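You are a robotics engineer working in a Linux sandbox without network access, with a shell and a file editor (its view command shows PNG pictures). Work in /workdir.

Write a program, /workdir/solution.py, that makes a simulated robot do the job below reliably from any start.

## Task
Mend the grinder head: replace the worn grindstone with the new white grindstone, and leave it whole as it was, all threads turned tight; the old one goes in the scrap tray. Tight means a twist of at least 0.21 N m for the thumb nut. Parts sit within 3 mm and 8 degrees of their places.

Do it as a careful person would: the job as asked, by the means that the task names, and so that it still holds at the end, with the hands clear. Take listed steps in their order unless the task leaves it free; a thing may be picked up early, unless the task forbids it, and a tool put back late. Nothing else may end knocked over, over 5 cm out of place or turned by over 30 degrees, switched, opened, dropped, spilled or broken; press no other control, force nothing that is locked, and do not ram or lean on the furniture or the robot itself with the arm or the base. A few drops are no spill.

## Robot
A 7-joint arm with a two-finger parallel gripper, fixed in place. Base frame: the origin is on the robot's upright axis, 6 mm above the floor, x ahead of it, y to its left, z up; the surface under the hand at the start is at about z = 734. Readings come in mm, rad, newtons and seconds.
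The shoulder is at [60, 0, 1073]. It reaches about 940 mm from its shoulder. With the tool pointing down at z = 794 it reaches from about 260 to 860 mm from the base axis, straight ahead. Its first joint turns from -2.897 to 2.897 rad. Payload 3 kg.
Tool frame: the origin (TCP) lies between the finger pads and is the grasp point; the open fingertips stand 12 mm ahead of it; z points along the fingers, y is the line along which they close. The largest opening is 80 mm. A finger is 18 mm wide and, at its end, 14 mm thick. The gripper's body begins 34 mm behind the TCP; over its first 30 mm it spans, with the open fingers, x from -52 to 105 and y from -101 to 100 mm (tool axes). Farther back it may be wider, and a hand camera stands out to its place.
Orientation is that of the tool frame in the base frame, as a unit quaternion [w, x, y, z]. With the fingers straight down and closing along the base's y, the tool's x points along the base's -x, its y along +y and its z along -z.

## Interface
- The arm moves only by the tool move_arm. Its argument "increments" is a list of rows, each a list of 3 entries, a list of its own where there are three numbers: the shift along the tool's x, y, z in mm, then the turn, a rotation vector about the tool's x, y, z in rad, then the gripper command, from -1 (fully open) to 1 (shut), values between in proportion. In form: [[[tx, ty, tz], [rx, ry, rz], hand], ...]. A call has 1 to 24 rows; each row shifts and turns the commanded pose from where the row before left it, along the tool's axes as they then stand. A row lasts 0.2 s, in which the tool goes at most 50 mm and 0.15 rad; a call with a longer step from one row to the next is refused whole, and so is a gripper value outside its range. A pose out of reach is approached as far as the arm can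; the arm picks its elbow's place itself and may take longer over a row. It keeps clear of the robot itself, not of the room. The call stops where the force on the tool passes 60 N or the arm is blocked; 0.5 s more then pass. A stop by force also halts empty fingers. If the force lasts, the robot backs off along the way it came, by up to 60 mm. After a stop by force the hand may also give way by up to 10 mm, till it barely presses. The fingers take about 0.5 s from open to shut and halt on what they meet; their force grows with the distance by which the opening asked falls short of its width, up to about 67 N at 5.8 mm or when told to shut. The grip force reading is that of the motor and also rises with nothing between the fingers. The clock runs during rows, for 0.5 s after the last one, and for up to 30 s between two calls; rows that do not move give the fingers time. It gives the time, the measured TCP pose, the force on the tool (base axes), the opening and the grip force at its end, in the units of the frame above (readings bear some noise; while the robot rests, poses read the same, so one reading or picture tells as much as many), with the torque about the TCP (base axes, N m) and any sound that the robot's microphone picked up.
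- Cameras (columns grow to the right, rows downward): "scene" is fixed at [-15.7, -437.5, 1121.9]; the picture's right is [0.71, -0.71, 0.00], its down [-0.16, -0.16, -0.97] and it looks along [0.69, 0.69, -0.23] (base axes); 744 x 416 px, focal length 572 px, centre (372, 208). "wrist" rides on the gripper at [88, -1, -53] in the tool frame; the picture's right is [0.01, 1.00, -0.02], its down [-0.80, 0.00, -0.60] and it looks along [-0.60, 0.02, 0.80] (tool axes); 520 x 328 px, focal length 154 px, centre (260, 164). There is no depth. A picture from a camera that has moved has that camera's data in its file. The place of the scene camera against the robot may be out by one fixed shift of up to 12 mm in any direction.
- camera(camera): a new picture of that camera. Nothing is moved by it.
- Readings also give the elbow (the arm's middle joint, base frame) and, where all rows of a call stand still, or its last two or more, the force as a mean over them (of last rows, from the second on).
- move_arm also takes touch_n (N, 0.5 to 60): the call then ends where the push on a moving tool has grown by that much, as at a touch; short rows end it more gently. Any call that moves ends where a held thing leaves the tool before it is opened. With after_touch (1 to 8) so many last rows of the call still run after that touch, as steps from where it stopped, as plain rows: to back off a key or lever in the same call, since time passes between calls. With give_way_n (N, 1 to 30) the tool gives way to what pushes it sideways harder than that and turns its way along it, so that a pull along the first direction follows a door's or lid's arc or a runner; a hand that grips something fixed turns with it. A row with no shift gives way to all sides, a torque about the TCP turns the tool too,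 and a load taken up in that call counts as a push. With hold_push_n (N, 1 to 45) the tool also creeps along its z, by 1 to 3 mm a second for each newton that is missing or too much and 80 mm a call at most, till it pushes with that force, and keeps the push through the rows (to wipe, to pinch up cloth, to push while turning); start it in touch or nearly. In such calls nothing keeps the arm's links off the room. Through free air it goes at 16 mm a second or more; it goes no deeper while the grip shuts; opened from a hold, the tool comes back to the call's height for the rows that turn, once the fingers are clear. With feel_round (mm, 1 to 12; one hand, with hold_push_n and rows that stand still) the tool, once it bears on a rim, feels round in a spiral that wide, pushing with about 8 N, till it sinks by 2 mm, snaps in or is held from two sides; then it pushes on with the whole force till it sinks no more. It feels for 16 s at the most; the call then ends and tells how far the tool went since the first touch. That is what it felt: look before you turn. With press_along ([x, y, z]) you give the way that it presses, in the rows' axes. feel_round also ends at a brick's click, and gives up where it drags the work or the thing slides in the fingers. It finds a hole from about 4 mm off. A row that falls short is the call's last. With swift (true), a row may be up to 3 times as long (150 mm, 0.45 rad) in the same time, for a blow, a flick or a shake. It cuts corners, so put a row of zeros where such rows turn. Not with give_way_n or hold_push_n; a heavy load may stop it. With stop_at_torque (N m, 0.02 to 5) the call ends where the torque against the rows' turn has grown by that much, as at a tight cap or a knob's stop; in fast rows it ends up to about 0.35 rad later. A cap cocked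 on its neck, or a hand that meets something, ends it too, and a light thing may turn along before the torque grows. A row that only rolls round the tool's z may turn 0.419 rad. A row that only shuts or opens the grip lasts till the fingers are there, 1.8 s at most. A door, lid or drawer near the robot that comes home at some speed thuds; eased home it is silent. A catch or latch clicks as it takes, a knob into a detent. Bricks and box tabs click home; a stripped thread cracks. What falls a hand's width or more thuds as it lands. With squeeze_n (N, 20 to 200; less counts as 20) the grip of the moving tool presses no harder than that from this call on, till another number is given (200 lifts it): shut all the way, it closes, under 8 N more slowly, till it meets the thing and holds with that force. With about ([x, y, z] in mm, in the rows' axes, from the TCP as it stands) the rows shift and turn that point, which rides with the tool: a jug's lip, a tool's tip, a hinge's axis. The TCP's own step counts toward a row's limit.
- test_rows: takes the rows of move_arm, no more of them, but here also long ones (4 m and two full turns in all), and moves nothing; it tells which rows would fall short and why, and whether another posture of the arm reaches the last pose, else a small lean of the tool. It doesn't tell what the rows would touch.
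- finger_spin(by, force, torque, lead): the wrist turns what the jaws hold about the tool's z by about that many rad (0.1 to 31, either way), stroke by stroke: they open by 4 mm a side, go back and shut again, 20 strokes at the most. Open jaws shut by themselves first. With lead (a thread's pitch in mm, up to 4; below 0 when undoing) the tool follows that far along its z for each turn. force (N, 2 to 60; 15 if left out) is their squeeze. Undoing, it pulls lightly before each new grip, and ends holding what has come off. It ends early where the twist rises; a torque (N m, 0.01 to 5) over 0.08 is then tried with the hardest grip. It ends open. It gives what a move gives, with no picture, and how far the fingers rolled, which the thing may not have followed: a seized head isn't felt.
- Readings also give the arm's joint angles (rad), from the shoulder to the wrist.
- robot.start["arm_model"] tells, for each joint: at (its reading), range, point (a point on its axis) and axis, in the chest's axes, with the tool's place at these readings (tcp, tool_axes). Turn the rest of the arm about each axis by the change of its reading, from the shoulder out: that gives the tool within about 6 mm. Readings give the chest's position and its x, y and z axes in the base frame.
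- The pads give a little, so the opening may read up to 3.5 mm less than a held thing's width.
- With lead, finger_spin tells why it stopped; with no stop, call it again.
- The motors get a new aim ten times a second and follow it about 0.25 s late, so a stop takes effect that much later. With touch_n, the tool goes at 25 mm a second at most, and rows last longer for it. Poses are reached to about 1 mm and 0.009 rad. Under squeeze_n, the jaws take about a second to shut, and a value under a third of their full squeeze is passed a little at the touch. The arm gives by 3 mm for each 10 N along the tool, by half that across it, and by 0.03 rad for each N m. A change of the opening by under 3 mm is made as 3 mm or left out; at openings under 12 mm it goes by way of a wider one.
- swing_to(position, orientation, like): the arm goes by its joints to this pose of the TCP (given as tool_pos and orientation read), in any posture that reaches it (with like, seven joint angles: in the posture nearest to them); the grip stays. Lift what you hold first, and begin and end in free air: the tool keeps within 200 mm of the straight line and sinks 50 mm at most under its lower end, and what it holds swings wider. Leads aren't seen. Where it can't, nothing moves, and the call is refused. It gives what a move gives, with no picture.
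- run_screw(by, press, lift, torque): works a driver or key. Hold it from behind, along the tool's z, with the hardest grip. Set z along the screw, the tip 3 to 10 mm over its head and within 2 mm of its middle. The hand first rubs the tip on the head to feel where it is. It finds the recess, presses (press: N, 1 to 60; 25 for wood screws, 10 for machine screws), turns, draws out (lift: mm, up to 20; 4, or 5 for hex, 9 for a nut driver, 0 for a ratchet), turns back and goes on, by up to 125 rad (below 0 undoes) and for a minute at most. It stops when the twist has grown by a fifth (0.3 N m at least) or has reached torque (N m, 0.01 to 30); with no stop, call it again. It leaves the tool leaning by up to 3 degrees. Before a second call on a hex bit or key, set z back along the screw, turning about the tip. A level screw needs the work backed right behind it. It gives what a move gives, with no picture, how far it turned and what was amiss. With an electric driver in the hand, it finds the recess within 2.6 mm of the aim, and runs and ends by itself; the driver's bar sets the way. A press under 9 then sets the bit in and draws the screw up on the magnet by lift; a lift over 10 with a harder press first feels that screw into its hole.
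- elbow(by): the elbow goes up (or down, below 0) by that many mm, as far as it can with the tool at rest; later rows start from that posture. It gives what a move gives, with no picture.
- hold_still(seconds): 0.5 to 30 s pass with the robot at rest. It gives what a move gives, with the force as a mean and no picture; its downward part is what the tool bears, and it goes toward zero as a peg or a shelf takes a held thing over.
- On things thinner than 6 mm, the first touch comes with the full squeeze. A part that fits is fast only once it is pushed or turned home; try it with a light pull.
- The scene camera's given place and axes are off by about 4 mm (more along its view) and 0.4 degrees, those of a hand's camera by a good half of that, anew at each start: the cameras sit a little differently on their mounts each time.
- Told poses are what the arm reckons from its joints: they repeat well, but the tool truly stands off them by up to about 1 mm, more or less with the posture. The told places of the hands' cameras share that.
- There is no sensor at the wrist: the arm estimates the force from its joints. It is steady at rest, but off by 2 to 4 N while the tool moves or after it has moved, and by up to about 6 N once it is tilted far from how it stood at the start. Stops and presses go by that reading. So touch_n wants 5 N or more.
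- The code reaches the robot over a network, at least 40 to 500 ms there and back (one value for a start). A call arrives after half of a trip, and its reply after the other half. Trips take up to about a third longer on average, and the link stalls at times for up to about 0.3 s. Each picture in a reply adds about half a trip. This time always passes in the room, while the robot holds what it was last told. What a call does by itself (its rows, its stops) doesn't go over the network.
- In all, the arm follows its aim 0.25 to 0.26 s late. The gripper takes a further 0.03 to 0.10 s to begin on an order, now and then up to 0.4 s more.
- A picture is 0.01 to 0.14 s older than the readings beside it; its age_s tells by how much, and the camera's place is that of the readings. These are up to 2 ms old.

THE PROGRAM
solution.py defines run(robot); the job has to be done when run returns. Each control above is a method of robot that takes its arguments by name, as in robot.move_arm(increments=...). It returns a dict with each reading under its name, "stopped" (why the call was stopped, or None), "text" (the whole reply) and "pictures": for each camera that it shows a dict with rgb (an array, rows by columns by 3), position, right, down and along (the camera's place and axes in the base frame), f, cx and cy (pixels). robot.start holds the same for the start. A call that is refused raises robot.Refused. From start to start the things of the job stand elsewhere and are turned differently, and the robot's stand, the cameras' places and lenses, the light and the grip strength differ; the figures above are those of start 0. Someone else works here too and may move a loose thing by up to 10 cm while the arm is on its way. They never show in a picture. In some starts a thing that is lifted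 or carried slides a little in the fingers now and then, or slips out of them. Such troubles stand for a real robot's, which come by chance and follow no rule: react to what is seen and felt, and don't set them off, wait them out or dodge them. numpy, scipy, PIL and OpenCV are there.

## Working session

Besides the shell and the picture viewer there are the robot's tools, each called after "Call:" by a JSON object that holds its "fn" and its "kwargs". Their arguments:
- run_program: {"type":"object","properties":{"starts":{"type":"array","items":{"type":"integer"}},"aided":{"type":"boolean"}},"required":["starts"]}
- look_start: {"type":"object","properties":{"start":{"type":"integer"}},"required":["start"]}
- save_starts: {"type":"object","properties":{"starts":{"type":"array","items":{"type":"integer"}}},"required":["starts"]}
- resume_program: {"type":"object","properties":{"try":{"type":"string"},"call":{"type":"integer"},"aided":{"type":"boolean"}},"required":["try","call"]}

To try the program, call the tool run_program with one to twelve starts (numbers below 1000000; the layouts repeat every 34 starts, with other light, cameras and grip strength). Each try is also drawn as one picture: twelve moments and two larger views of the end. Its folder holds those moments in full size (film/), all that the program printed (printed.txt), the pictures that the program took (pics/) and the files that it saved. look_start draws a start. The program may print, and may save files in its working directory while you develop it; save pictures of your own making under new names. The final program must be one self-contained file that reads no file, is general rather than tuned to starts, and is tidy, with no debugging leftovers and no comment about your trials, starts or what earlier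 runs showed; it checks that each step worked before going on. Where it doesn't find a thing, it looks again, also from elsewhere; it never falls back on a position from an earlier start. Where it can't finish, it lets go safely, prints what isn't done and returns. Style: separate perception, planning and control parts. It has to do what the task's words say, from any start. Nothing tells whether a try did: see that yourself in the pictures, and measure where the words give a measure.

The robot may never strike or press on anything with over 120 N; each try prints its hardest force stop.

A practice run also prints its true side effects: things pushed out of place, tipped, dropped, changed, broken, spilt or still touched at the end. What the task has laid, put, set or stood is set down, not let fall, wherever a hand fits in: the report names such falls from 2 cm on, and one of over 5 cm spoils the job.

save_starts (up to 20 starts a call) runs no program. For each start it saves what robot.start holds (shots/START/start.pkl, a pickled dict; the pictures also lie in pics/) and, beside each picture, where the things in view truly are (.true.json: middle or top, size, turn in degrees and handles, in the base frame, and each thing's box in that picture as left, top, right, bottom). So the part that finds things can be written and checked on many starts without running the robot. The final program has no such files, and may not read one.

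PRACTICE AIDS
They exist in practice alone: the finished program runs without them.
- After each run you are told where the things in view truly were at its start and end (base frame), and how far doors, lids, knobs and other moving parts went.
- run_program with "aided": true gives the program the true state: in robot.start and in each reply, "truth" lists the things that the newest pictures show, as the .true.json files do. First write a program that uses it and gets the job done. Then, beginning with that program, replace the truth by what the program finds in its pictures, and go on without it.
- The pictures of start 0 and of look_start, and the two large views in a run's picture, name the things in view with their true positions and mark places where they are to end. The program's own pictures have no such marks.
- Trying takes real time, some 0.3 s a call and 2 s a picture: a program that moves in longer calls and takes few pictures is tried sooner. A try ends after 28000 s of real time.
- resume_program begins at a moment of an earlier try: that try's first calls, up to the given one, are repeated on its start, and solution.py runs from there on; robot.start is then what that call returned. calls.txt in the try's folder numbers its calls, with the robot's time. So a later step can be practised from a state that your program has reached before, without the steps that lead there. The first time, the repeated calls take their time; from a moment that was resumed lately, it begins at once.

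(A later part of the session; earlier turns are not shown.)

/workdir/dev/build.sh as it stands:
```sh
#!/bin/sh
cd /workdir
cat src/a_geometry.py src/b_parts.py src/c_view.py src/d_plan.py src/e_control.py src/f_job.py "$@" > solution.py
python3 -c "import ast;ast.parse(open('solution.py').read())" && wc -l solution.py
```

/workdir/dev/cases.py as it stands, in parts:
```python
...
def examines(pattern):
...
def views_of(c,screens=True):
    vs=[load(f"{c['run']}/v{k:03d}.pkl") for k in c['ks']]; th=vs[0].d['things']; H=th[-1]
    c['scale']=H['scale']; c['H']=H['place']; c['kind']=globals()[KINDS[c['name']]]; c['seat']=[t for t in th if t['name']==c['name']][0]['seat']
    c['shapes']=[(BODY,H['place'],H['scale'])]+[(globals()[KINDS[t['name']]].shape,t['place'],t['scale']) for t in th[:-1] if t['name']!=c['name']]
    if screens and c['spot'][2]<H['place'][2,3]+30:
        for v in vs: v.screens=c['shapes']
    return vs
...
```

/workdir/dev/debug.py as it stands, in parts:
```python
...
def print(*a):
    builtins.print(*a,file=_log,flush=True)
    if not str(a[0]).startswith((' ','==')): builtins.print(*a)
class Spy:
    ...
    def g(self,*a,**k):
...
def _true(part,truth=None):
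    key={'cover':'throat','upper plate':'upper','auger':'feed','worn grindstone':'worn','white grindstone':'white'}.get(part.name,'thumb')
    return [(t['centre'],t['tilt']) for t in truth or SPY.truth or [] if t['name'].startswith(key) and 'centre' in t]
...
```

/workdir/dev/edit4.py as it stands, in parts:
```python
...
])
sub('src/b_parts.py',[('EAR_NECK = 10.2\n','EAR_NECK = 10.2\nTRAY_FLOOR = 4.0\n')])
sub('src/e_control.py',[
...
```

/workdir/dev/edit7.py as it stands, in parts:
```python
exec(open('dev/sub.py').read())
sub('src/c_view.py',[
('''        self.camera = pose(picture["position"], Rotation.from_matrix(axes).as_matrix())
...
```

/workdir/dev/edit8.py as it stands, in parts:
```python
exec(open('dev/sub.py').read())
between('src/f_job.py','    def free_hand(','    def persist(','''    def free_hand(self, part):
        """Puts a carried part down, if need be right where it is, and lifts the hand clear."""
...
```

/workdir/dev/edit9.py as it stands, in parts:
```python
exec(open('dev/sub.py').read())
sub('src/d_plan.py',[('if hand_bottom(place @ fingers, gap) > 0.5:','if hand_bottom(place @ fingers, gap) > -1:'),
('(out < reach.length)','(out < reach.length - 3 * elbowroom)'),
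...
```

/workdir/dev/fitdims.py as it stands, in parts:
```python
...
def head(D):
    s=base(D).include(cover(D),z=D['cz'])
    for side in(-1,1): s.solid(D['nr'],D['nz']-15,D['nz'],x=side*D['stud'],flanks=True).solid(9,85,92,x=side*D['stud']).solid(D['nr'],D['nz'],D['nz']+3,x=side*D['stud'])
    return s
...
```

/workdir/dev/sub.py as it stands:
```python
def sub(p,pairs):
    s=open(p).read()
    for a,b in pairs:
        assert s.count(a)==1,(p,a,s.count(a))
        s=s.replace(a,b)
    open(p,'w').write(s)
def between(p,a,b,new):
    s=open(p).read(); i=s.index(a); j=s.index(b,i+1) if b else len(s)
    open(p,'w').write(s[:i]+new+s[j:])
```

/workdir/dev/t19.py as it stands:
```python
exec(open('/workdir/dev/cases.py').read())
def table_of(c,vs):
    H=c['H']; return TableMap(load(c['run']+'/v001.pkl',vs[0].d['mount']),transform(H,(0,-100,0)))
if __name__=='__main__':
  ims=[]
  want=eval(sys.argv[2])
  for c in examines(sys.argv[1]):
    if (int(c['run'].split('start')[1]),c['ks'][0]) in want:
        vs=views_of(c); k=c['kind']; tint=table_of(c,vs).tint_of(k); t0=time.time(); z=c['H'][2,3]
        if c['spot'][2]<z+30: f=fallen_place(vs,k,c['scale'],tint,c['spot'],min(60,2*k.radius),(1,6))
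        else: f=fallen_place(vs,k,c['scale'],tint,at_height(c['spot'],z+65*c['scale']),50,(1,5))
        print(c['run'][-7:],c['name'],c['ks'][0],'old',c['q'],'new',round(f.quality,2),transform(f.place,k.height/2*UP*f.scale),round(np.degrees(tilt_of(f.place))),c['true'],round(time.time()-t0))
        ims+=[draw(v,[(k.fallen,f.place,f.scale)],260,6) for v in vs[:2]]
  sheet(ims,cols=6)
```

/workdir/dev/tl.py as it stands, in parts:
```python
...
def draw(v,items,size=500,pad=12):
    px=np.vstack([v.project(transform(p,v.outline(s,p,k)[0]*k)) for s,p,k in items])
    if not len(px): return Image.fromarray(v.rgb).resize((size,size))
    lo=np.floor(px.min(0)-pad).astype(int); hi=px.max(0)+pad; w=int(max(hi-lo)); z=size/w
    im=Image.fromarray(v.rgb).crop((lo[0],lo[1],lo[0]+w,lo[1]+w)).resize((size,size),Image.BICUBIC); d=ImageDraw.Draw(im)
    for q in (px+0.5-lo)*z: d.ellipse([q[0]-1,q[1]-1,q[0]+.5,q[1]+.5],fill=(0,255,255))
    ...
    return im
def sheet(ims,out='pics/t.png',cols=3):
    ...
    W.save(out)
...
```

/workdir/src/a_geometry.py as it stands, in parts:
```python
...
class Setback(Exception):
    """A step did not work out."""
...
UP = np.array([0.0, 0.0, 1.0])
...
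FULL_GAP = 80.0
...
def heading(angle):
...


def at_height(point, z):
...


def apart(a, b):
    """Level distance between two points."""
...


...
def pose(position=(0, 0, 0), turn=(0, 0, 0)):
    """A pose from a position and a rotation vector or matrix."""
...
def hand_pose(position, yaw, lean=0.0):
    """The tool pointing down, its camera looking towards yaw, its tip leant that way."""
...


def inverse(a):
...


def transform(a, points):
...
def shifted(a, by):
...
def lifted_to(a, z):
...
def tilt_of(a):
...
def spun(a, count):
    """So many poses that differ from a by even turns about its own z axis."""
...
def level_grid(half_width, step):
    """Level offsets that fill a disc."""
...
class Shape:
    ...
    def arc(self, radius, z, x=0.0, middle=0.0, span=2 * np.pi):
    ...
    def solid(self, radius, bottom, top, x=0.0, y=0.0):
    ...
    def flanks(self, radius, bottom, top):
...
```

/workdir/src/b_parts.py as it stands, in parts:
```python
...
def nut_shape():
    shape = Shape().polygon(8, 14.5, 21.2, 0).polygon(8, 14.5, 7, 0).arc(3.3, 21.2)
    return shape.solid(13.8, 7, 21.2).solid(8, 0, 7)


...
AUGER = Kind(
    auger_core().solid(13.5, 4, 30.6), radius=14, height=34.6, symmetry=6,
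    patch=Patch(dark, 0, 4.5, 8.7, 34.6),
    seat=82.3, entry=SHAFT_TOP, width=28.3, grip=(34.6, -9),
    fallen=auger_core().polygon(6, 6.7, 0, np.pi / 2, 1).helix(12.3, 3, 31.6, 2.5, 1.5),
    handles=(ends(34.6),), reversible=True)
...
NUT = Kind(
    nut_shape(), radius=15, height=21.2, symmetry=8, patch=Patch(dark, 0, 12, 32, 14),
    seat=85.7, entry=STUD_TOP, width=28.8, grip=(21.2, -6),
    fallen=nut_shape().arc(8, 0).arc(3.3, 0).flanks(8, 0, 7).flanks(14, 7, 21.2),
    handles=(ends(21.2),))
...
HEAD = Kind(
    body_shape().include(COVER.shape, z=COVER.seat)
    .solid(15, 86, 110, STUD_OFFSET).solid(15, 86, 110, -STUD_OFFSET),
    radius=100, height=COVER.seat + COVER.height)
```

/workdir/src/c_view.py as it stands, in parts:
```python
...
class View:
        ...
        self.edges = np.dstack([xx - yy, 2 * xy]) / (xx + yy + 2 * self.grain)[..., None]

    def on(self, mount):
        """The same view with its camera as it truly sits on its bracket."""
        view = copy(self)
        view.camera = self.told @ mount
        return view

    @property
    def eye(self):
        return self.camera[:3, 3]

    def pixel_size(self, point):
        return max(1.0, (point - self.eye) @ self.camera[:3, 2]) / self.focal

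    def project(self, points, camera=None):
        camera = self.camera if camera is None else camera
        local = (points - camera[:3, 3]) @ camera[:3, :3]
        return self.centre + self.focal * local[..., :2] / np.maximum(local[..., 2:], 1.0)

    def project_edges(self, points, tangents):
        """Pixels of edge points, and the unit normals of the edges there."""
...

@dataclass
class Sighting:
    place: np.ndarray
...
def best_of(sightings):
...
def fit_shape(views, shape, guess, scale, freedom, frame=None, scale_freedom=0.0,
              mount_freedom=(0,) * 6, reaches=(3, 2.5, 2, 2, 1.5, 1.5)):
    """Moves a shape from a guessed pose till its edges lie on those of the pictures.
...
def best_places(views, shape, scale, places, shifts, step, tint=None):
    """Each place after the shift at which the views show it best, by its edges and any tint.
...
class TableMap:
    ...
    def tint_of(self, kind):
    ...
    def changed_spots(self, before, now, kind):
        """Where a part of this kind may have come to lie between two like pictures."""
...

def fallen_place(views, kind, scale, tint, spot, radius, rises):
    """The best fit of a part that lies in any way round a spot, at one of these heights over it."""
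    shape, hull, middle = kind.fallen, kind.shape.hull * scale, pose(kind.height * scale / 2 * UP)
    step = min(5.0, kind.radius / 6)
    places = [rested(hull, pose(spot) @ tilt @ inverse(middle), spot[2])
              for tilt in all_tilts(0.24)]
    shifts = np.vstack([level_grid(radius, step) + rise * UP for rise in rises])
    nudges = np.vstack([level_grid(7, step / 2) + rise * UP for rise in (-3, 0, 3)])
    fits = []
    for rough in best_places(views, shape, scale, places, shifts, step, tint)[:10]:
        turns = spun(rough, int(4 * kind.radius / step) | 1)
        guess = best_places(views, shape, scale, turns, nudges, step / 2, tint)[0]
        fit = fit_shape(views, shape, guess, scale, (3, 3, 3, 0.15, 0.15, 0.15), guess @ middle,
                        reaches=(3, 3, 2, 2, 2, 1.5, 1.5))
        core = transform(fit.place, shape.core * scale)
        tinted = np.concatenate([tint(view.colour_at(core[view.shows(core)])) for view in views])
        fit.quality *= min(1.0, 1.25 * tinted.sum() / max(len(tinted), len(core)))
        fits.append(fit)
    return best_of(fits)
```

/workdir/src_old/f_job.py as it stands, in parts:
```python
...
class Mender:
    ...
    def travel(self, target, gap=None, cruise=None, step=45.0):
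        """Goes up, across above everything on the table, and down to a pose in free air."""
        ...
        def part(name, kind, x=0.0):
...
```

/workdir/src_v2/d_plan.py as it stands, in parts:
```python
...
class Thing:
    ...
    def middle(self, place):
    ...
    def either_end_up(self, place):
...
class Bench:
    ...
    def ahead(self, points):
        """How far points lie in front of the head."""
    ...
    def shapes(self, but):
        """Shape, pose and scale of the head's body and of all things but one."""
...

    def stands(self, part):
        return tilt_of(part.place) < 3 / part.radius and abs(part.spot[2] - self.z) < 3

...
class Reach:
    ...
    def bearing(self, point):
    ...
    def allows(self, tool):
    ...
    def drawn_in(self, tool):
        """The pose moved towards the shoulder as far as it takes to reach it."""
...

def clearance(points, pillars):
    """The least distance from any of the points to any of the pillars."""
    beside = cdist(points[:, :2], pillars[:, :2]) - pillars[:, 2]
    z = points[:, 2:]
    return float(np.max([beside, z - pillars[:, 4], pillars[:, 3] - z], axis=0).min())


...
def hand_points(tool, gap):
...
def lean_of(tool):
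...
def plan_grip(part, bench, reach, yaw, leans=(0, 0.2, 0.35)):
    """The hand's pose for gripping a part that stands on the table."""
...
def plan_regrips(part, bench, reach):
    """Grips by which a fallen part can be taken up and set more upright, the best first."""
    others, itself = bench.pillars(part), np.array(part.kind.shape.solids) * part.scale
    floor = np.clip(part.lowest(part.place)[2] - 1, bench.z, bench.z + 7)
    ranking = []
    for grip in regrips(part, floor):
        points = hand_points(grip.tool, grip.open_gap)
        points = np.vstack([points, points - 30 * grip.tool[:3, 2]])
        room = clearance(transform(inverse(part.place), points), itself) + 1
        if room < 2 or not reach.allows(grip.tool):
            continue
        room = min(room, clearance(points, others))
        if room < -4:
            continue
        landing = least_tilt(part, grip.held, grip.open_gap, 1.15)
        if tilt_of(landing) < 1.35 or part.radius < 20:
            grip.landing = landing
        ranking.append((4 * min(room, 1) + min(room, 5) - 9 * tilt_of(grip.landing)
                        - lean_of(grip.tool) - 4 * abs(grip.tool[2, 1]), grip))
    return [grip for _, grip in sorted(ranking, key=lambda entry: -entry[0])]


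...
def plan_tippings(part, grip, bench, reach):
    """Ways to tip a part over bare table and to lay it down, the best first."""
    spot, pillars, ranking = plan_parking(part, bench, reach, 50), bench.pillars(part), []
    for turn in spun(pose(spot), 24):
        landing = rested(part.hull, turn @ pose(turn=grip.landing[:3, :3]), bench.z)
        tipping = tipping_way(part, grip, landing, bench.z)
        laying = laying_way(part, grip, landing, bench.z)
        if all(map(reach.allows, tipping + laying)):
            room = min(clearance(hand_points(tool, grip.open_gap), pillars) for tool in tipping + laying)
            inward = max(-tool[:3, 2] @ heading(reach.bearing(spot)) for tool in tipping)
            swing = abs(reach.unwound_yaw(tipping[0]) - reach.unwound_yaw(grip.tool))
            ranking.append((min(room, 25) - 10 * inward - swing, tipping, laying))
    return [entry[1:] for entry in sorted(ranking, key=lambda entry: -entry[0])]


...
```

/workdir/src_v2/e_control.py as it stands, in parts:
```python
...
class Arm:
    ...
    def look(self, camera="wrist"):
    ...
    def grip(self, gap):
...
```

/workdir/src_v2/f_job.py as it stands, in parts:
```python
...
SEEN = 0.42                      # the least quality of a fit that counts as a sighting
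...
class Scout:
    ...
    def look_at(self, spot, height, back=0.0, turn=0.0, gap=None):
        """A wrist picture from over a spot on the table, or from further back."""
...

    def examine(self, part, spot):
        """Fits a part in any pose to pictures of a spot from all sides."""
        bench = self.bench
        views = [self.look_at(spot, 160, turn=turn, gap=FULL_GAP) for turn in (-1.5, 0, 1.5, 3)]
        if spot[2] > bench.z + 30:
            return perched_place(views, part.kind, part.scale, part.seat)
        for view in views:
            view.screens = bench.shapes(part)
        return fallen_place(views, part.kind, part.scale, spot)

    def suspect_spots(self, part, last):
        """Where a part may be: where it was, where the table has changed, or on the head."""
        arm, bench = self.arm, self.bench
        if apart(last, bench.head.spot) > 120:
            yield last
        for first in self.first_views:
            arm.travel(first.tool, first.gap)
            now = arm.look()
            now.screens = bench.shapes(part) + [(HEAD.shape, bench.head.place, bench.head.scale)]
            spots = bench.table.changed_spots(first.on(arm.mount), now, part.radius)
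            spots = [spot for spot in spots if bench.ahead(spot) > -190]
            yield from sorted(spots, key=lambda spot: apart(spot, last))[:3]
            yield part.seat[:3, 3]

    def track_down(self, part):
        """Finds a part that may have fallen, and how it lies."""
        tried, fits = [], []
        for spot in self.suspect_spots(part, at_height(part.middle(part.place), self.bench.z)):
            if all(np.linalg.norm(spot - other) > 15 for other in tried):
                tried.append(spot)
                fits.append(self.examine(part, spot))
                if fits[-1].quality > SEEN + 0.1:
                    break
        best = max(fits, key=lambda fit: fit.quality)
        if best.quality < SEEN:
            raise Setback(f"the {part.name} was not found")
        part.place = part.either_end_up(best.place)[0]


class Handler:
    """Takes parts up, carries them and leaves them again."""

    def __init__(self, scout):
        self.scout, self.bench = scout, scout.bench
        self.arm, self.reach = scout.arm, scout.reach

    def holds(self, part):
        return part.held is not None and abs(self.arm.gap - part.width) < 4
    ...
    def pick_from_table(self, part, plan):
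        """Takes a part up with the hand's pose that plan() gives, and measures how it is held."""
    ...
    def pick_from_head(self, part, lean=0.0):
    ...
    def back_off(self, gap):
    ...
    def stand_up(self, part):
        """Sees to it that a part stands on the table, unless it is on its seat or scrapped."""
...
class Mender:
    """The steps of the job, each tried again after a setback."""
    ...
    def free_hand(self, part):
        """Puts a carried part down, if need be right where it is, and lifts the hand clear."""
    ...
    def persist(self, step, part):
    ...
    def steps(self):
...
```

View /workdir/pics/t.png

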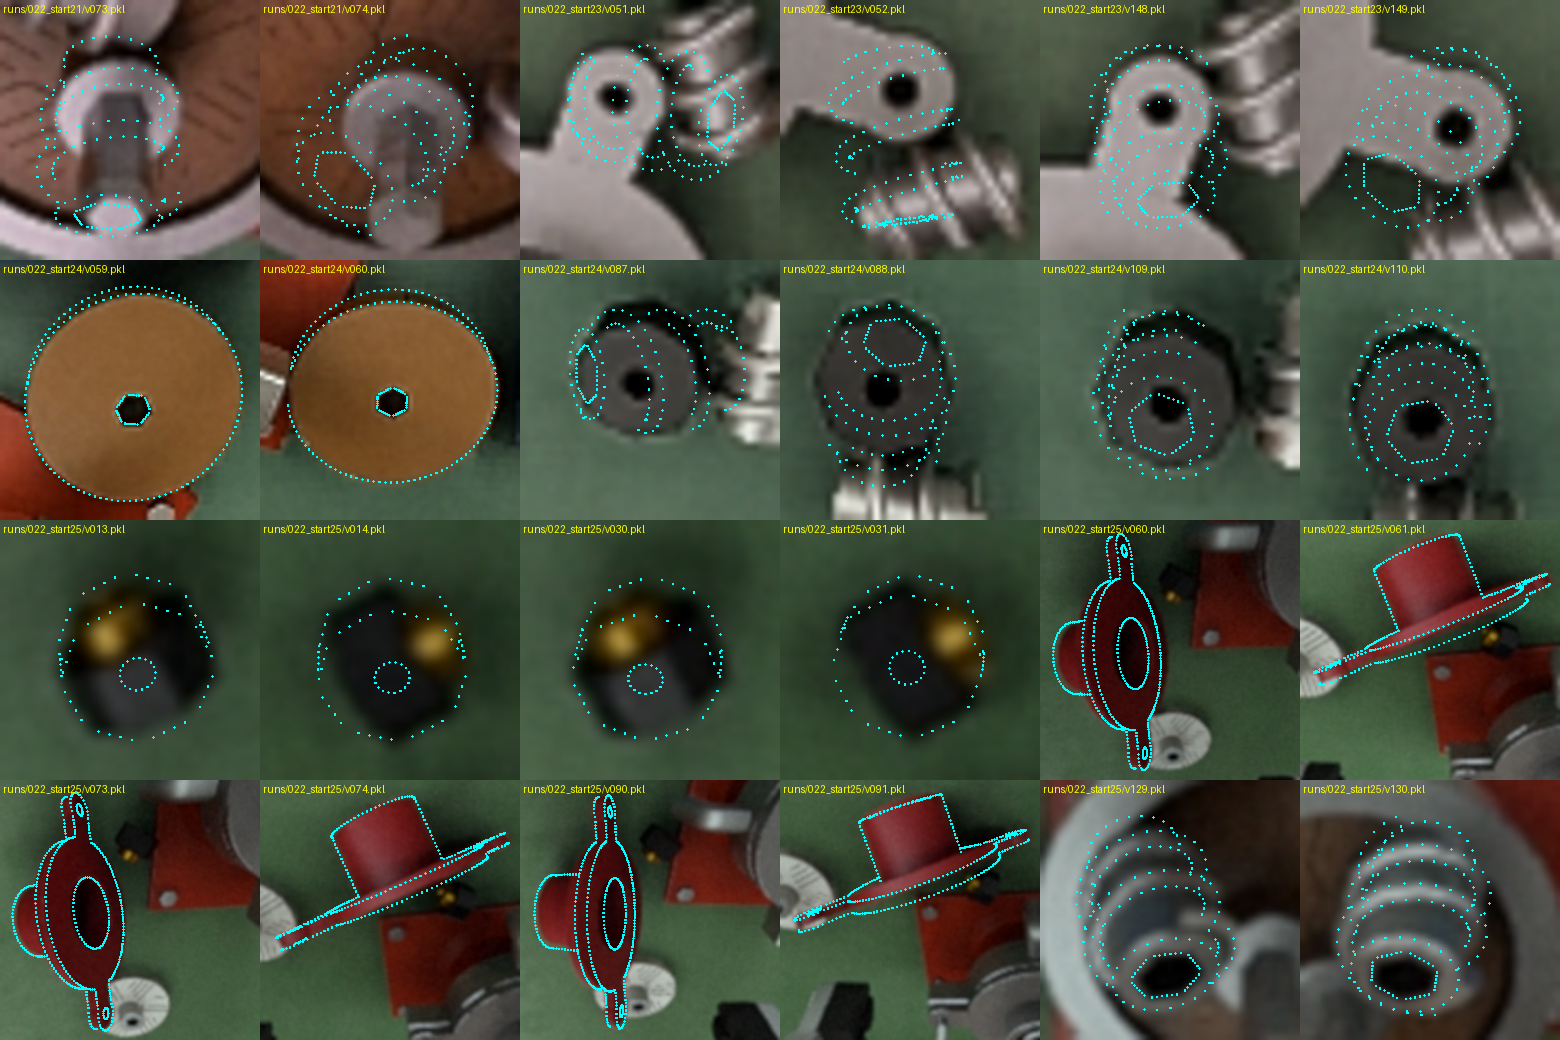

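```bash
cd /workdir && cat > dev/t20.py <<'EOF'
__name__='x'
exec(open('/workdir/dev/t19.py').read())
ims=[]
for c in examines('runs/022*'):
    if (int(c['run'].split('start')[1]),c['ks'][0]) in [(23,51),(24,87),(25,13),(21,73)]:
        vs=views_of(c); k=c['kind']; tint=table_of(c,vs).tint_of(k); s=c['scale']; mid=pose(k.height*s/2*UP)
        print([[ (t['centre'],t['tilt'],t['yaw']) for t in v.truth if 'centre' in t and apart(t['centre'],c['true'][0])<5] for v in vs])
        places=[p@inverse(mid) for t in spun(pose(c['true'][0]),24) for p in spun(t@pose(turn=(np.radians(c['true'][1]),0,0)),13)]
        sh=np.vstack([level_grid(2,1)+z*UP for z in(-1,0,1)])
        fs=[fit_shape(vs,k.fallen,g,s,(1,1,1,.1,.1,.1),g@mid,reaches=(2,2,1.5,1.5,1.5)) for g in best_places(vs,k.fallen,s,places,sh,1)[:20]]
        f=best_of(fs)
        print(c['name'],[round(f.quality,2) for f in fs],transform(f.place,k.height/2*UP*f.scale),round(np.degrees(tilt_of(f.place))),c['true'])
        ims+=[draw(v,[(k.fallen,f.place,f.scale)],330,6) for v in vs]
sheet(ims,cols=4)
EOF
python3 dev/t20.py
```

```text
[[([554.0, 554.0, 816.0], 74, 101.0)], [([554.0, 554.0, 816.0], 74, 101.0)], [([554.0, 554.0, 816.0], 74, 101.0)], [([554.0, 554.0, 816.0], 74, 101.0)]]
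auger [0.37, 0.36, 0.34, 0.32, 0.35, 0.25, 0.23, 0.29, 0.29, 0.23, 0.26, 0.28, 0.22, 0.28, 0.26, 0.27, 0.22, 0.23, 0.22, 0.25] [553.68 555.57 817.77] 75 ([554.0, 554.0, 816.0], 74)
[[([369.0, 550.0, 759.0], 90, 81.0)], [([369.0, 550.0, 759.0], 90, 81.0)], [([369.0, 550.0, 759.0], 90, 81.0)], [([369.0, 550.0, 759.0], 90, 81.0)]]
auger [0.21, 0.21, 0.3, 0.3, 0.31, 0.31, 0.21, 0.21, 0.3, 0.3, 0.21, 0.21, 0.19, 0.19, 0.19, 0.19, 0.21, 0.21, 0.2, 0.2] [370.37 550.82 760.27] 90 ([369.0, 550.0, 759.0], 90)
[[([227.0, 604.0, 752.0], 90, -110.0)], [([227.0, 604.0, 752.0], 90, -110.0)], [([227.0, 604.0, 752.0], 90, -110.0)], [([227.0, 604.0, 752.0], 90, -110.0)]]
auger [0.2, 0.2, 0.2, 0.2, 0.2, 0.2, 0.18, 0.18, 0.22, 0.22, 0.21, 0.21, 0.21, 0.21, 0.18, 0.18, 0.2, 0.2, 0.17, 0.17] [228.41 604.37 753.03] 90 ([227.0, 604.0, 752.0], 90)
[[([559.0, 362.0, 757.0], 90, 66.0)], [([559.0, 362.0, 757.0], 90, 66.0)], [([559.0, 362.0, 757.0], 90, 66.0)], [([559.0, 362.0, 757.0], 90, 66.0)]]
left thumb nut [0.39, 0.39, 0.39, 0.4, 0.4, 0.39, 0.39, 0.4, 0.4, 0.41, 0.4, 0.39, 0.39, 0.39, 0.38, 0.38, 0.38, 0.4, 0.38, 0.38] [558.78 362.77 758.05] 91 ([559.0, 362.0, 757.0], 90)
```

View /workdir/pics/t.png

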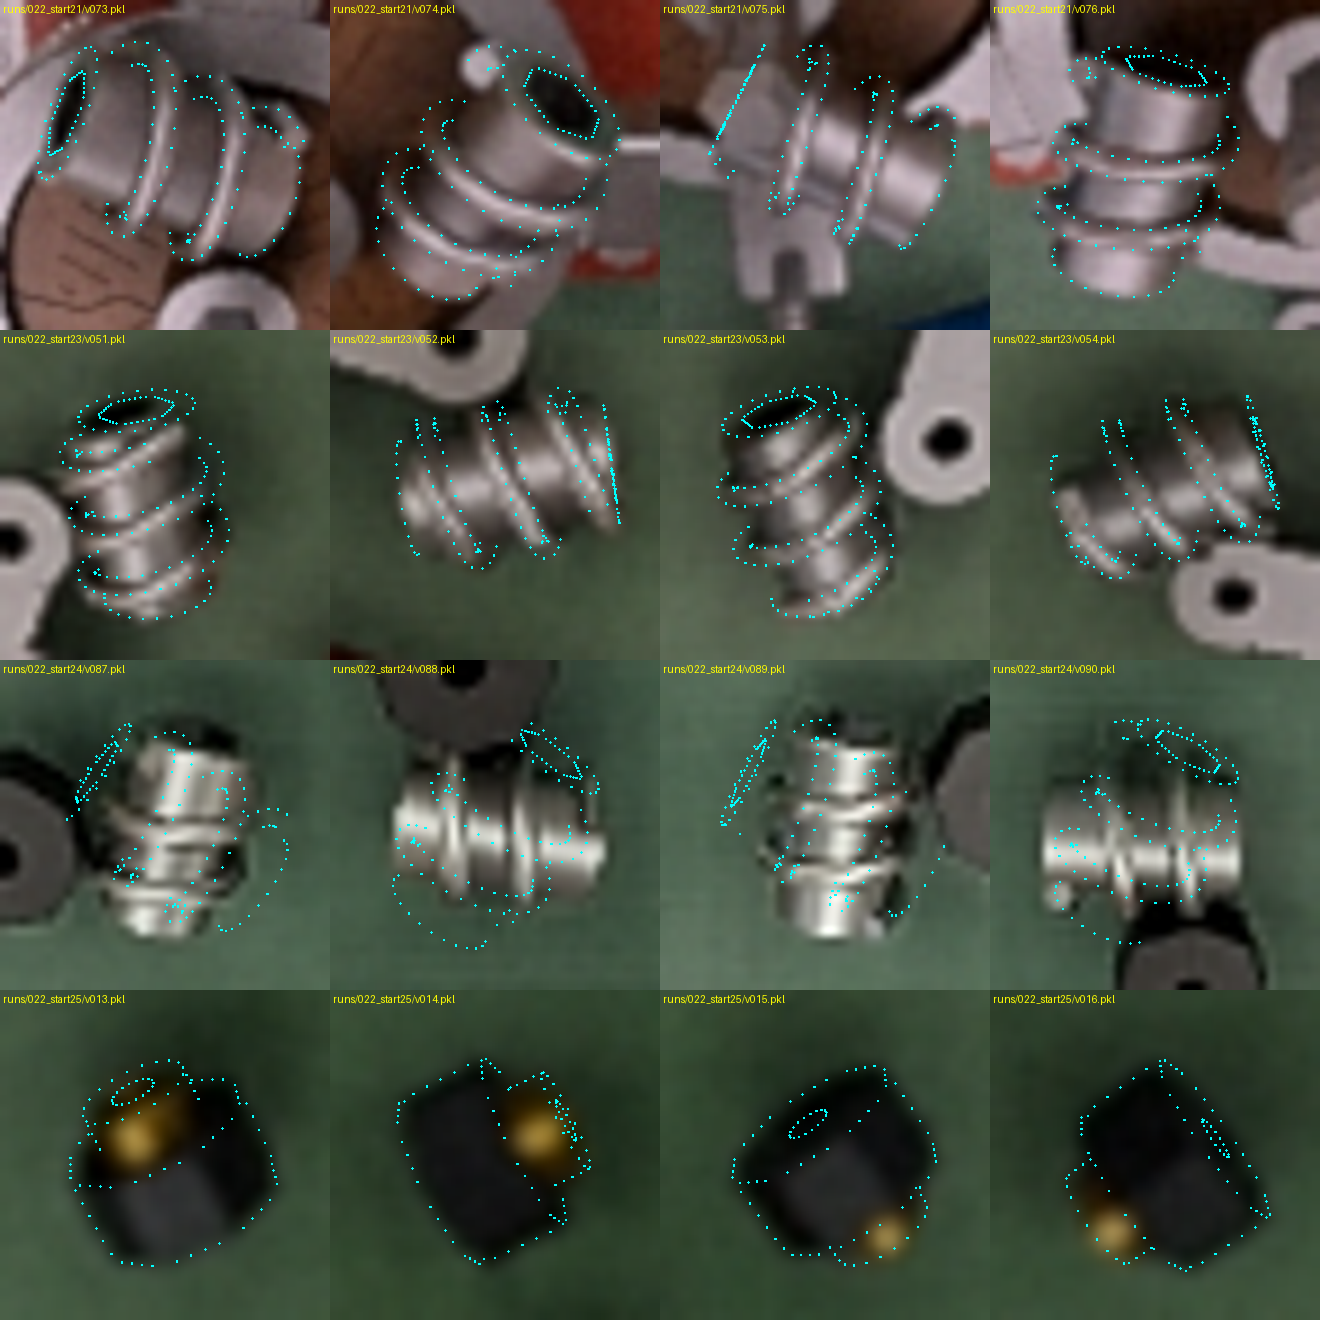

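```bash
cd /workdir && cat > /tmp/e.py <<'EOF'
exec(open('/workdir/dev/sub.py').read())
sub('src/b_parts.py',[(".solid(8, 0, 7)",".solid(7.5, 0, 7)"),(".arc(8, 0).arc(3.3, 0).flanks(8, 0, 7)",".arc(7.5, 0).arc(3.3, 0).flanks(7.5, 0, 7)")])
sub('src/c_view.py',[('''def fallen_place(views, kind, scale, tint, spot, radius, rises):
    """The best fit of a part that lies in any way round a spot, at one of these heights over it."""
''','''def search_step(kind):
    return min(5.0, kind.radius / 6)


def fallen_place(views, kind, scale, tint, spots):
    """The best fit of a part that rests in any way on one of these spots."""
'''),('''    step = min(5.0, kind.radius / 6)
''','''    step, spot = search_step(kind), spots.mean(0)
'''),('''    shifts = np.vstack([level_grid(radius, step) + rise * UP for rise in rises])
''',''),("places, shifts, step, tint)[:10]","places, spots - spot, step, tint)[:10]")])
sub('src/d_plan.py',[('''@dataclass
class Regrip:''','''def plan_close_look(part, spot, yaw, bench, reach):
    """The lowest safe pose of the hand from which its camera sees all of a part near a spot."""
    tool = hand_pose(spot + max(0, 60 - part.radius) * heading(yaw), yaw)
    lowest = spot[2] + 2 * part.radius + 20 + 20 * (spot[2] > bench.z)
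    pillars = bench.pillars(part)
    for z in np.arange(lowest, bench.z + 160, 10):
        if reach.allows(lifted_to(tool, z)) and clearance(hand_points(lifted_to(tool, z), FULL_GAP), pillars) > 12:
            return lifted_to(tool, z)
    return reach.drawn_in(lifted_to(tool, bench.z + 160))


def resting_spots(part, spot, bench):
    """The spots round one on the table or on the head on which a part may have come to rest."""
    step, on_head = search_step(part.kind), spot[2] > bench.z

    def layers(middle, radius, rises):
        return np.vstack([middle + level_grid(radius, step) + rise * UP for rise in rises])

    if not part.small:
        return layers(spot, 40, range(0, 40, 7)) if on_head else layers(spot, 55, (1, 6))
    spots = layers(spot, 50 if on_head else 30, (1, 5))
    spots = spots[clearances(spots + 14 * UP, bench.pillars(part)) > 7]
    return np.vstack([spots] + on_head * [layers(part.seat[:3, 3], 3, range(0, 33, 3))])


@dataclass
class Regrip:'''),
('''def clearance(points, pillars):
    """The least distance from any of the points to any of the pillars."""
''','''def clearances(points, pillars):
    """For each point, the distance to the nearest pillar."""
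'''),
('''    return float(np.max([beside, z - pillars[:, 4], pillars[:, 3] - z], axis=0).min())
''','''    return np.max([beside, z - pillars[:, 4], pillars[:, 3] - z], axis=0).min(1)


def clearance(points, pillars):
    return clearances(points, pillars).min()
'''),
('''    @property
    def carried(self):''','''    @property
    def small(self):
        return self.radius < 20

    @property
    def carried(self):'''),
('''    def stands(self, part):''','''    def deck(self, part):
        """The middle of the head's top as it is while a part is off."""
        return at_height(self.head.spot, (self.stack[1] if part.kind is AUGER else part).seat[2, 3])

    def stands(self, part):''')])
between('src/f_job.py','    def examine','class Handler','''    def examine(self, part, spot):
        """Fits a part in any pose to pictures of a spot from all sides."""
        arm, bench, views = self.arm, self.bench, []
        for yaw in self.reach.bearing(spot) + np.array([-1.5, 0, 1.5, 3]):
            arm.travel(plan_close_look(part, spot, yaw, bench, self.reach), FULL_GAP)
            views.append(arm.look())
            views[-1].screens = bench.shapes(part) if spot[2] <= bench.z else []
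        return fallen_place(views, part.kind, part.scale, bench.table.tint_of(part.kind),
                            resting_spots(part, spot, bench))

    def suspect_spots(self, part, last):
        """Where a part may be: where it was, where the table has changed, or on the head."""
        arm, bench = self.arm, self.bench
        if apart(last, bench.head.spot) > 120:
            yield last
        for first in self.first_views:
            arm.travel(first.tool, first.gap)
            now = arm.look()
            now.screens = bench.shapes(part) + [(HEAD.shape, bench.head.place, bench.head.scale)]
            spots = bench.table.changed_spots(first.on(arm.mount), now, part.kind)
            spots = [spot for spot in spots if bench.ahead(spot) > -190]
            yield from sorted(spots, key=lambda spot: apart(spot, last))[:3]
            yield bench.deck(part)

    def track_down(self, part):
        """Finds a part that may have fallen, and how it lies."""
        tried, fits = [], []
        for spot in self.suspect_spots(part, at_height(part.middle(part.place), self.bench.z)):
            if all(np.linalg.norm(spot - other) > 15 for other in tried):
                tried.append(spot)
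                fits.append(self.examine(part, spot))
                if fits[-1].quality > SEEN:
                    break
        best = best_of(fits)
        if best.quality < SEEN - 0.12:
            raise Setback(f"the {part.name} was not found")
        part.place = part.either_end_up(best.place)[0]


''')
EOF
python3 /tmp/e.py; python3 dev/t12.py
```

```text
left thumb nut 180 520 lean 24.0 [-0.41 -0.  ] z 16.1 w 28 landing 102.0 19 10.0 0.6
     [(28, 24, 180), (31, 8, 164), (33, 7, 149), (33, 23, 133), (31, 39, 117), (28, 54, 102)]
left thumb nut 90 113 lean 26.0 [ 0.44 -0.  ] z 16.2 w 28 landing 28.0 19 2.5 0.6
     [(28, 26, 90), (30, 14, 78), (30, 1, 65), (30, 11, 53), (30, 24, 40), (30, 36, 28)]
auger 90 280 lean 30.0 [-0.5  0. ] z 16.4 w 28 landing 0.0 18 4.5 0.5
     [(28, 30, 90), (34, 12, 72), (38, 6, 54), (40, 24, 36), (39, 42, 18), (37, 60, 0)]
upper plate 180 71 lean 56.0 [0.83 0.  ] z 20.3 w 22 landing 58.0 10 1.2 0.6
     [(32, 56, 180), (77, 32, 156), (126, 7, 131), (156, 17, 107), (160, 42, 82), (140, 66, 58), (114, 52, 72), (96, 37, 87), (75, 23, 101), (53, 9, 115), (28, 0, 124), (14, 0, 124)]
cover 180 72 lean 60.0 [0.87 0.  ] z 44.9 w 22 landing 54.0 9 1.5 0.5
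     [(57, 60, 180), (94, 35, 155), (129, 10, 130), (157, 16, 104), (159, 41, 79), (135, 66, 54), (108, 52, 68), (90, 37, 83), (71, 23, 97), (49, 9, 111), (27, 0, 120), (14, 0, 120)]
cover 119 14 lean 51.0 [0.72 0.3 ] z 39.8 w 55 landing 20.0 18 0.4 0.5
     [(52, 51, 119), (66, 32, 99), (75, 17, 79), (77, 17, 59), (72, 33, 39), (60, 52, 20)]
white grindstone 149 414 lean 53.0 [ 0.8 -0. ] z 44.4 w 68 landing 42.0 17 5.8 1.0
     [(56, 53, 149), (76, 32, 128), (87, 10, 106), (89, 11, 85), (83, 33, 63), (67, 54, 42), (48, 43, 53), (40, 31, 65), (32, 19, 77), (24, 7, 89), (15, 0, 96), (14, 0, 96)]
white grindstone 180 1019 lean 40.0 [0.64 0.  ] z 22.6 w 68 landing 76.0 17 16.4 0.9
     [(35, 40, 180), (48, 19, 159), (62, 1, 139), (75, 22, 118), (81, 43, 97), (80, 64, 76), (64, 50, 90), (57, 36, 104), (47, 22, 118), (34, 8, 132), (20, 0, 140), (14, 0, 140)]
white grindstone 8 517 lean 8.0 [-0.14  0.  ] z 32.0 w 23 landing 0.0 19 8.2 0.5
     [(44, 8, 8), (43, 6, 6), (42, 5, 5), (41, 3, 3), (40, 2, 2), (39, 0, 0)]
```

```bash
cd /workdir && cat > /tmp/e.py <<'EOF'
exec(open('/workdir/dev/sub.py').read())
sub('src/d_plan.py',[('''    floor = np.clip(part.lowest(part.place)[2] - 1, bench.z, bench.z + 7)
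''','''    rise = part.lowest(part.place)[2] - bench.z - 1
    floor = bench.z + (rise + 7 if part.small and rise > 40 else np.clip(rise, 0, 7))
'''),('''        if tilt_of(landing) < 1.35 or part.radius < 20:
            grip.landing = landing
        ranking.append((4 * min(room, 1) + min(room, 5) - 9 * tilt_of(grip.landing)
                        - lean_of(grip.tool) - 4 * abs(grip.tool[2, 1]), grip))
''','''        if tilt_of(landing) < (max(0.3, tilt_of(grip.landing) - 0.9) if part.small else 1.35):
            grip.landing = landing
        skew = abs(grip.tool[2, 1]) * (15 if grip.hinges else 4)
        ranking.append((4 * min(room, 1) + min(room, 5) - 9 * tilt_of(grip.landing)
                        - lean_of(grip.tool) - skew, grip))
'''),('''            inward = max(-tool[:3, 2] @ heading(reach.bearing(spot)) for tool in tipping)
''','''            inward = max(-tool[:3, 2] @ outward for tool in tipping) + landing[:3, 2] @ outward
'''),('''    for turn in spun(pose(spot), 24):
''','''    outward = heading(reach.bearing(spot))
    for turn in spun(pose(spot), 24):
''')])
EOF
python3 /tmp/e.py; cat > dev/x_play.py <<'EOF'

# practice harness: strips the head, then lets parts fall askew to exercise the recovery
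_rng=np.random.default_rng()
def _drop(self,part,on_head,flip=False):
    arm,b,h=self.arm,self.bench,self.handler
    lean=0.5 if part.kind is not NUT else 0.35
    if part.mounted: h.pick_from_head(part)
    else: h.pick_from_table(part,lambda:plan_grip(part,b,self.reach,b.square_yaw,[lean]))
    p=(_rng.uniform(-35,35),-_rng.uniform(15,45),128) if on_head else (_rng.uniform(-130,130),-_rng.uniform(60,170),70 if part.small else 120)
    yaw=b.square_yaw+_rng.uniform(-.5,.5)
    def tool(l,z=0):
        T=hand_pose((0,0,0),yaw,l); P=T@part.held; q=transform(b.head.place,p)
        return shifted(T,q+z*UP-at_height(part.middle(P),part.lowest(P)[2]))
    T=tool(_rng.uniform(-0.6,-0.1) if not on_head else _rng.uniform(0,.5))
    while clearance(hand_points(T,80),b.pillars(part))<10: T=shifted(T,5*UP)
    arm.travel(T,cruise=220); part.place=arm.pose@part.held; part.held=None; part.mounted=False
    arm.grip(80); print('DROP',part.name,np.round(p),round(np.degrees(tilt_of(part.place)))); h.back_off(80)
def mend(self):
    b=self.bench
    for step,part in self.steps()[:5]: self.persist(step,part)
    A,N,M=b.stack[2],*b.nuts; lost=[]
    for part,on_head in SCENES(b):
        if part in lost: continue
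        try:
            self.persist(lambda p:_drop(self,p,on_head),part); self.handler.stand_up(part); print('RECOVERED',part.name,_true(part))
        except Setback as e:
            print('FAILED',part.name,e); lost.append(part)
            with suppress(Setback): self.free_hand(part)
    self.scout.look_at(self.bench.head.spot, 300, back=120)
Mender.mend=mend
def SCENES(b):
    A,N,M=b.stack[2],*b.nuts
    return [(A,0),(N,0),(A,0),(M,0),(A,1),(N,0),(A,1)]
EOF
sed -i "s/if not str(a\[0\]).startswith((' ','==')): builtins.print(\*a)/if not str(a[0]).startswith((' ','==','DROP','RECOV')): builtins.print(*a)/" dev/debug.py
dev/build.sh dev/debug.py dev/x_play.py
```

```text
2109 solution.py
```

Call:
{"fn": "run_program", "kwargs": {"starts": [26,24,25,33], "aided": true}}

```text
start 26: the program ran to its end; ended at 357 s after 144 calls; force stops 0; side effects: none; picture: runs/024_start26/film.png
truly, at the start (base frame, mm): white grindstone middle [506.0, 463.0, 749.0], turned -173.0 degrees; upper grinding plate middle [425.0, 651.0, 815.0], turned -40.0 degrees; throat cover middle [425.0, 651.0, 837.0], turned -40.0 degrees; thumb nut middle [371.0, 696.0, 831.0], turned 93.0 degrees; thumb nut middle [478.0, 605.0, 831.0], turned 89.0 degrees; millhead scrap top [214.0, 781.0, 739.0], turned -56.0 degrees
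truly, at the end (base frame, mm): white grindstone middle [506.0, 463.0, 749.0], turned -173.0 degrees; feed auger middle [455.0, 502.0, 749.0], turned 91.0 degrees; upper grinding plate middle [105.0, 620.0, 749.0], turned -40.0 degrees; throat cover middle [280.0, 506.0, 759.0], turned -40.0 degrees; thumb nut middle [220.0, 630.0, 745.0], turned 109.0 degrees; thumb nut middle [382.0, 450.0, 745.0], turned 100.0 degrees; worn grindstone middle [425.0, 651.0, 802.0], turned -40.0 degrees; scrap tray middle [214.0, 781.0, 749.0], turned -56.0 degrees; leaflet middle [554.0, 848.0, 874.0], turned -51.0 degrees
ution.py", line 1999, in g
    try: return f(self,*a,**k)
                ~^^^^^^^^^^^^^
  File "solution.py", line 1558, in track_down
    fits.append(self.examine(part, spot))
                ~~~~~~~~~~~~^^^^^^^^^^^^
  File "solution.py", line 1999, in g
    try: return f(self,*a,**k)
                ~^^^^^^^^^^^^^
  File "solution.py", line 2030, in examine
    n=SPY.n; t0=time.process_time(); r=_ex(self,part,spot,*a)
                                       ~~~^^^^^^^^^^^^^^^^^^^
  File "solution.py", line 1536, in examine
    resting_spots(part, spot, bench))
    ~~~~~~~~~~~~~^^^^^^^^^^^^^^^^^^^
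  File "solution.py", line 1129, in resting_spots
    return np.vstack([spots] + on_head * [layers(part.seat[:3, 3], 3, range(0, 33, 3))])
                               ~~~~~~~~^~~~~~~~~~~~~~~~~~~~~~~~~~~~~~~~~~~~~~~~~~~~~~~~
TypeError: can't multiply sequence by non-int of type 'numpy.bool'

start 24: the program ran to its end; ended at 365 s after 187 calls; force stops 0; side effects: none; picture: runs/024_start24/film.png
truly, at the start (base frame, mm): white grindstone middle [526.0, 472.0, 753.0], turned -124.0 degrees; upper grinding plate middle [419.0, 660.0, 817.0], turned -40.0 degrees; throat cover middle [419.0, 660.0, 839.0], turned -40.0 degrees; thumb nut middle [366.0, 704.0, 832.0], turned -40.0 degrees; thumb nut middle [472.0, 616.0, 834.0], turned -130.0 degrees; millhead scrap top [214.0, 738.0, 743.0], turned -7.0 degrees
truly, at the end (base frame, mm): white grindstone middle [526.0, 472.0, 753.0], turned -124.0 degrees; feed auger middle [899.0, 565.0, 752.0], turned 175.0 degrees; upper grinding plate middle [455.0, 348.0, 753.0], turned -39.0 degrees; throat cover middle [305.0, 489.0, 763.0], turned -40.0 degrees; thumb nut middle [301.0, 561.0, 752.0], turned -147.0 degrees; thumb nut middle [422.0, 455.0, 749.0], turned -124.0 degrees; worn grindstone middle [419.0, 660.0, 805.0], turned -40.0 degrees; millhead scrap top [214.0, 738.0, 743.0], turned -7.0 degrees; scrap tray middle [214.0, 738.0, 754.0], turned -7.0 degrees; leaflet middle [611.0, 879.0, 876.0], turned -24.0 degrees
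!! SETBACK back_off() the arm was stopped on its way
!! SETBACK back_off() the arm was stopped on its way
!! SETBACK back_off() the arm was stopped on its way
!! SETBACK back_off() the arm was stopped on its way
!! SETBACK back_off() the arm was stopped on its way
!! SETBACK back_off() the arm was stopped on its way
!! SETBACK back_off() the arm was stopped on its way
FAILED auger the arm was stopped on its way
!! SETBACK back_off() the arm was stopped on its way
ution.py", line 1999, in g
    try: return f(self,*a,**k)
                ~^^^^^^^^^^^^^
  File "solution.py", line 1558, in track_down
    fits.append(self.examine(part, spot))
                ~~~~~~~~~~~~^^^^^^^^^^^^
  File "solution.py", line 1999, in g
    try: return f(self,*a,**k)
                ~^^^^^^^^^^^^^
  File "solution.py", line 2030, in examine
    n=SPY.n; t0=time.process_time(); r=_ex(self,part,spot,*a)
                                       ~~~^^^^^^^^^^^^^^^^^^^
  File "solution.py", line 1536, in examine
    resting_spots(part, spot, bench))
    ~~~~~~~~~~~~~^^^^^^^^^^^^^^^^^^^
  File "solution.py", line 1129, in resting_spots
    return np.vstack([spots] + on_head * [layers(part.seat[:3, 3], 3, range(0, 33, 3))])
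                               ~~~~~~~~^~~~~~~~~~~~~~~~~~~~~~~~~~~~~~~~~~~~~~~~~~~~~~~~
TypeError: can't multiply sequence by non-int of type 'numpy.bool'

start 25: the program ran to its end; ended at 403 s after 182 calls; force stops 0; side effects: none; picture: runs/024_start25/film.png
truly, at the start (base frame, mm): white grindstone middle [659.0, 300.0, 757.0], turned -82.0 degrees; feed auger middle [580.0, 495.0, 839.0], turned -48.0 degrees; upper grinding plate middle [580.0, 495.0, 821.0], turned -48.0 degrees; throat cover middle [580.0, 495.0, 843.0], turned -48.0 degrees; thumb nut middle [534.0, 546.0, 838.0], turned 60.0 degrees; thumb nut middle [626.0, 444.0, 837.0], turned -144.0 degrees; millhead scrap top [380.0, 514.0, 747.0], turned -40.0 degrees; scrap tray middle [380.0, 514.0, 759.0], turned -40.0 degrees
truly, at the end (base frame, mm): feed auger middle [436.0, 409.0, 757.0], turned -42.0 degrees; upper grinding plate middle [246.0, 659.0, 757.0], turned -48.0 degrees; throat cover middle [556.0, 174.0, 767.0], turned -48.0 degrees; thumb nut middle [430.0, 353.0, 753.0], turned 32.0 degrees; thumb nut middle [556.0, 288.0, 753.0], turned 37.0 degrees; worn grindstone middle [580.0, 494.0, 809.0], turned -48.0 degrees; millhead scrap top [380.0, 514.0, 747.0], turned -40.0 degrees; scrap tray middle [380.0, 514.0, 759.0], turned -40.0 degrees
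!! SETBACK carry(cover) the arm was stopped on its way
ution.py", line 1999, in g
    try: return f(self,*a,**k)
                ~^^^^^^^^^^^^^
  File "solution.py", line 1558, in track_down
    fits.append(self.examine(part, spot))
                ~~~~~~~~~~~~^^^^^^^^^^^^
  File "solution.py", line 1999, in g
    try: return f(self,*a,**k)
                ~^^^^^^^^^^^^^
  File "solution.py", line 2030, in examine
    n=SPY.n; t0=time.process_time(); r=_ex(self,part,spot,*a)
                                       ~~~^^^^^^^^^^^^^^^^^^^
  File "solution.py", line 1536, in examine
    resting_spots(part, spot, bench))
    ~~~~~~~~~~~~~^^^^^^^^^^^^^^^^^^^
  File "solution.py", line 1129, in resting_spots
    return np.vstack([spots] + on_head * [layers(part.seat[:3, 3], 3, range(0, 33, 3))])
                               ~~~~~~~~^~~~~~~~~~~~~~~~~~~~~~~~~~~~~~~~~~~~~~~~~~~~~~~~
TypeError: can't multiply sequence by non-int of type 'numpy.bool'

start 33: the program ran to its end; ended at 297 s after 126 calls; force stops 0; side effects: none; picture: runs/024_start33/film.png
truly, at the start (base frame, mm): white grindstone middle [348.0, 494.0, 757.0], turned 135.0 degrees; feed auger middle [372.0, 653.0, 846.0], turned -39.0 degrees; upper grinding plate middle [372.0, 653.0, 826.0], turned -39.0 degrees; throat cover middle [372.0, 653.0, 850.0], turned -39.0 degrees; thumb nut middle [315.0, 699.0, 845.0], turned -133.0 degrees; thumb nut middle [429.0, 606.0, 845.0], turned 177.0 degrees; millhead scrap top [169.0, 762.0, 746.0], turned -69.0 degrees
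truly, at the end (base frame, mm): white grindstone middle [348.0, 494.0, 757.0], turned 135.0 degrees; feed auger middle [279.0, 375.0, 760.0], turned -39.0 degrees; upper grinding plate middle [190.0, 490.0, 757.0], turned -39.0 degrees; throat cover middle [424.0, 360.0, 768.0], turned -39.0 degrees; thumb nut middle [169.0, 606.0, 753.0], turned 59.0 degrees; thumb nut middle [475.0, 476.0, 753.0], turned 16.0 degrees; worn grindstone middle [372.0, 653.0, 813.0], turned -39.0 degrees; millhead scrap top [169.0, 762.0, 746.0], turned -69.0 degrees; scrap tray middle [169.0, 762.0, 757.0], turned -69.0 degrees
!! SETBACK reach_round(auger) the fingers met something at the auger
ution.py", line 1999, in g
    try: return f(self,*a,**k)
                ~^^^^^^^^^^^^^
  File "solution.py", line 1558, in track_down
    fits.append(self.examine(part, spot))
                ~~~~~~~~~~~~^^^^^^^^^^^^
  File "solution.py", line 1999, in g
    try: return f(self,*a,**k)
                ~^^^^^^^^^^^^^
  File "solution.py", line 2030, in examine
    n=SPY.n; t0=time.process_time(); r=_ex(self,part,spot,*a)
                                       ~~~^^^^^^^^^^^^^^^^^^^
  File "solution.py", line 1536, in examine
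    resting_spots(part, spot, bench))
    ~~~~~~~~~~~~~^^^^^^^^^^^^^^^^^^^
  File "solution.py", line 1129, in resting_spots
    return np.vstack([spots] + on_head * [layers(part.seat[:3, 3], 3, range(0, 33, 3))])
                               ~~~~~~~~^~~~~~~~~~~~~~~~~~~~~~~~~~~~~~~~~~~~~~~~~~~~~~~~
TypeError: can't multiply sequence by non-int of type 'numpy.bool'
```

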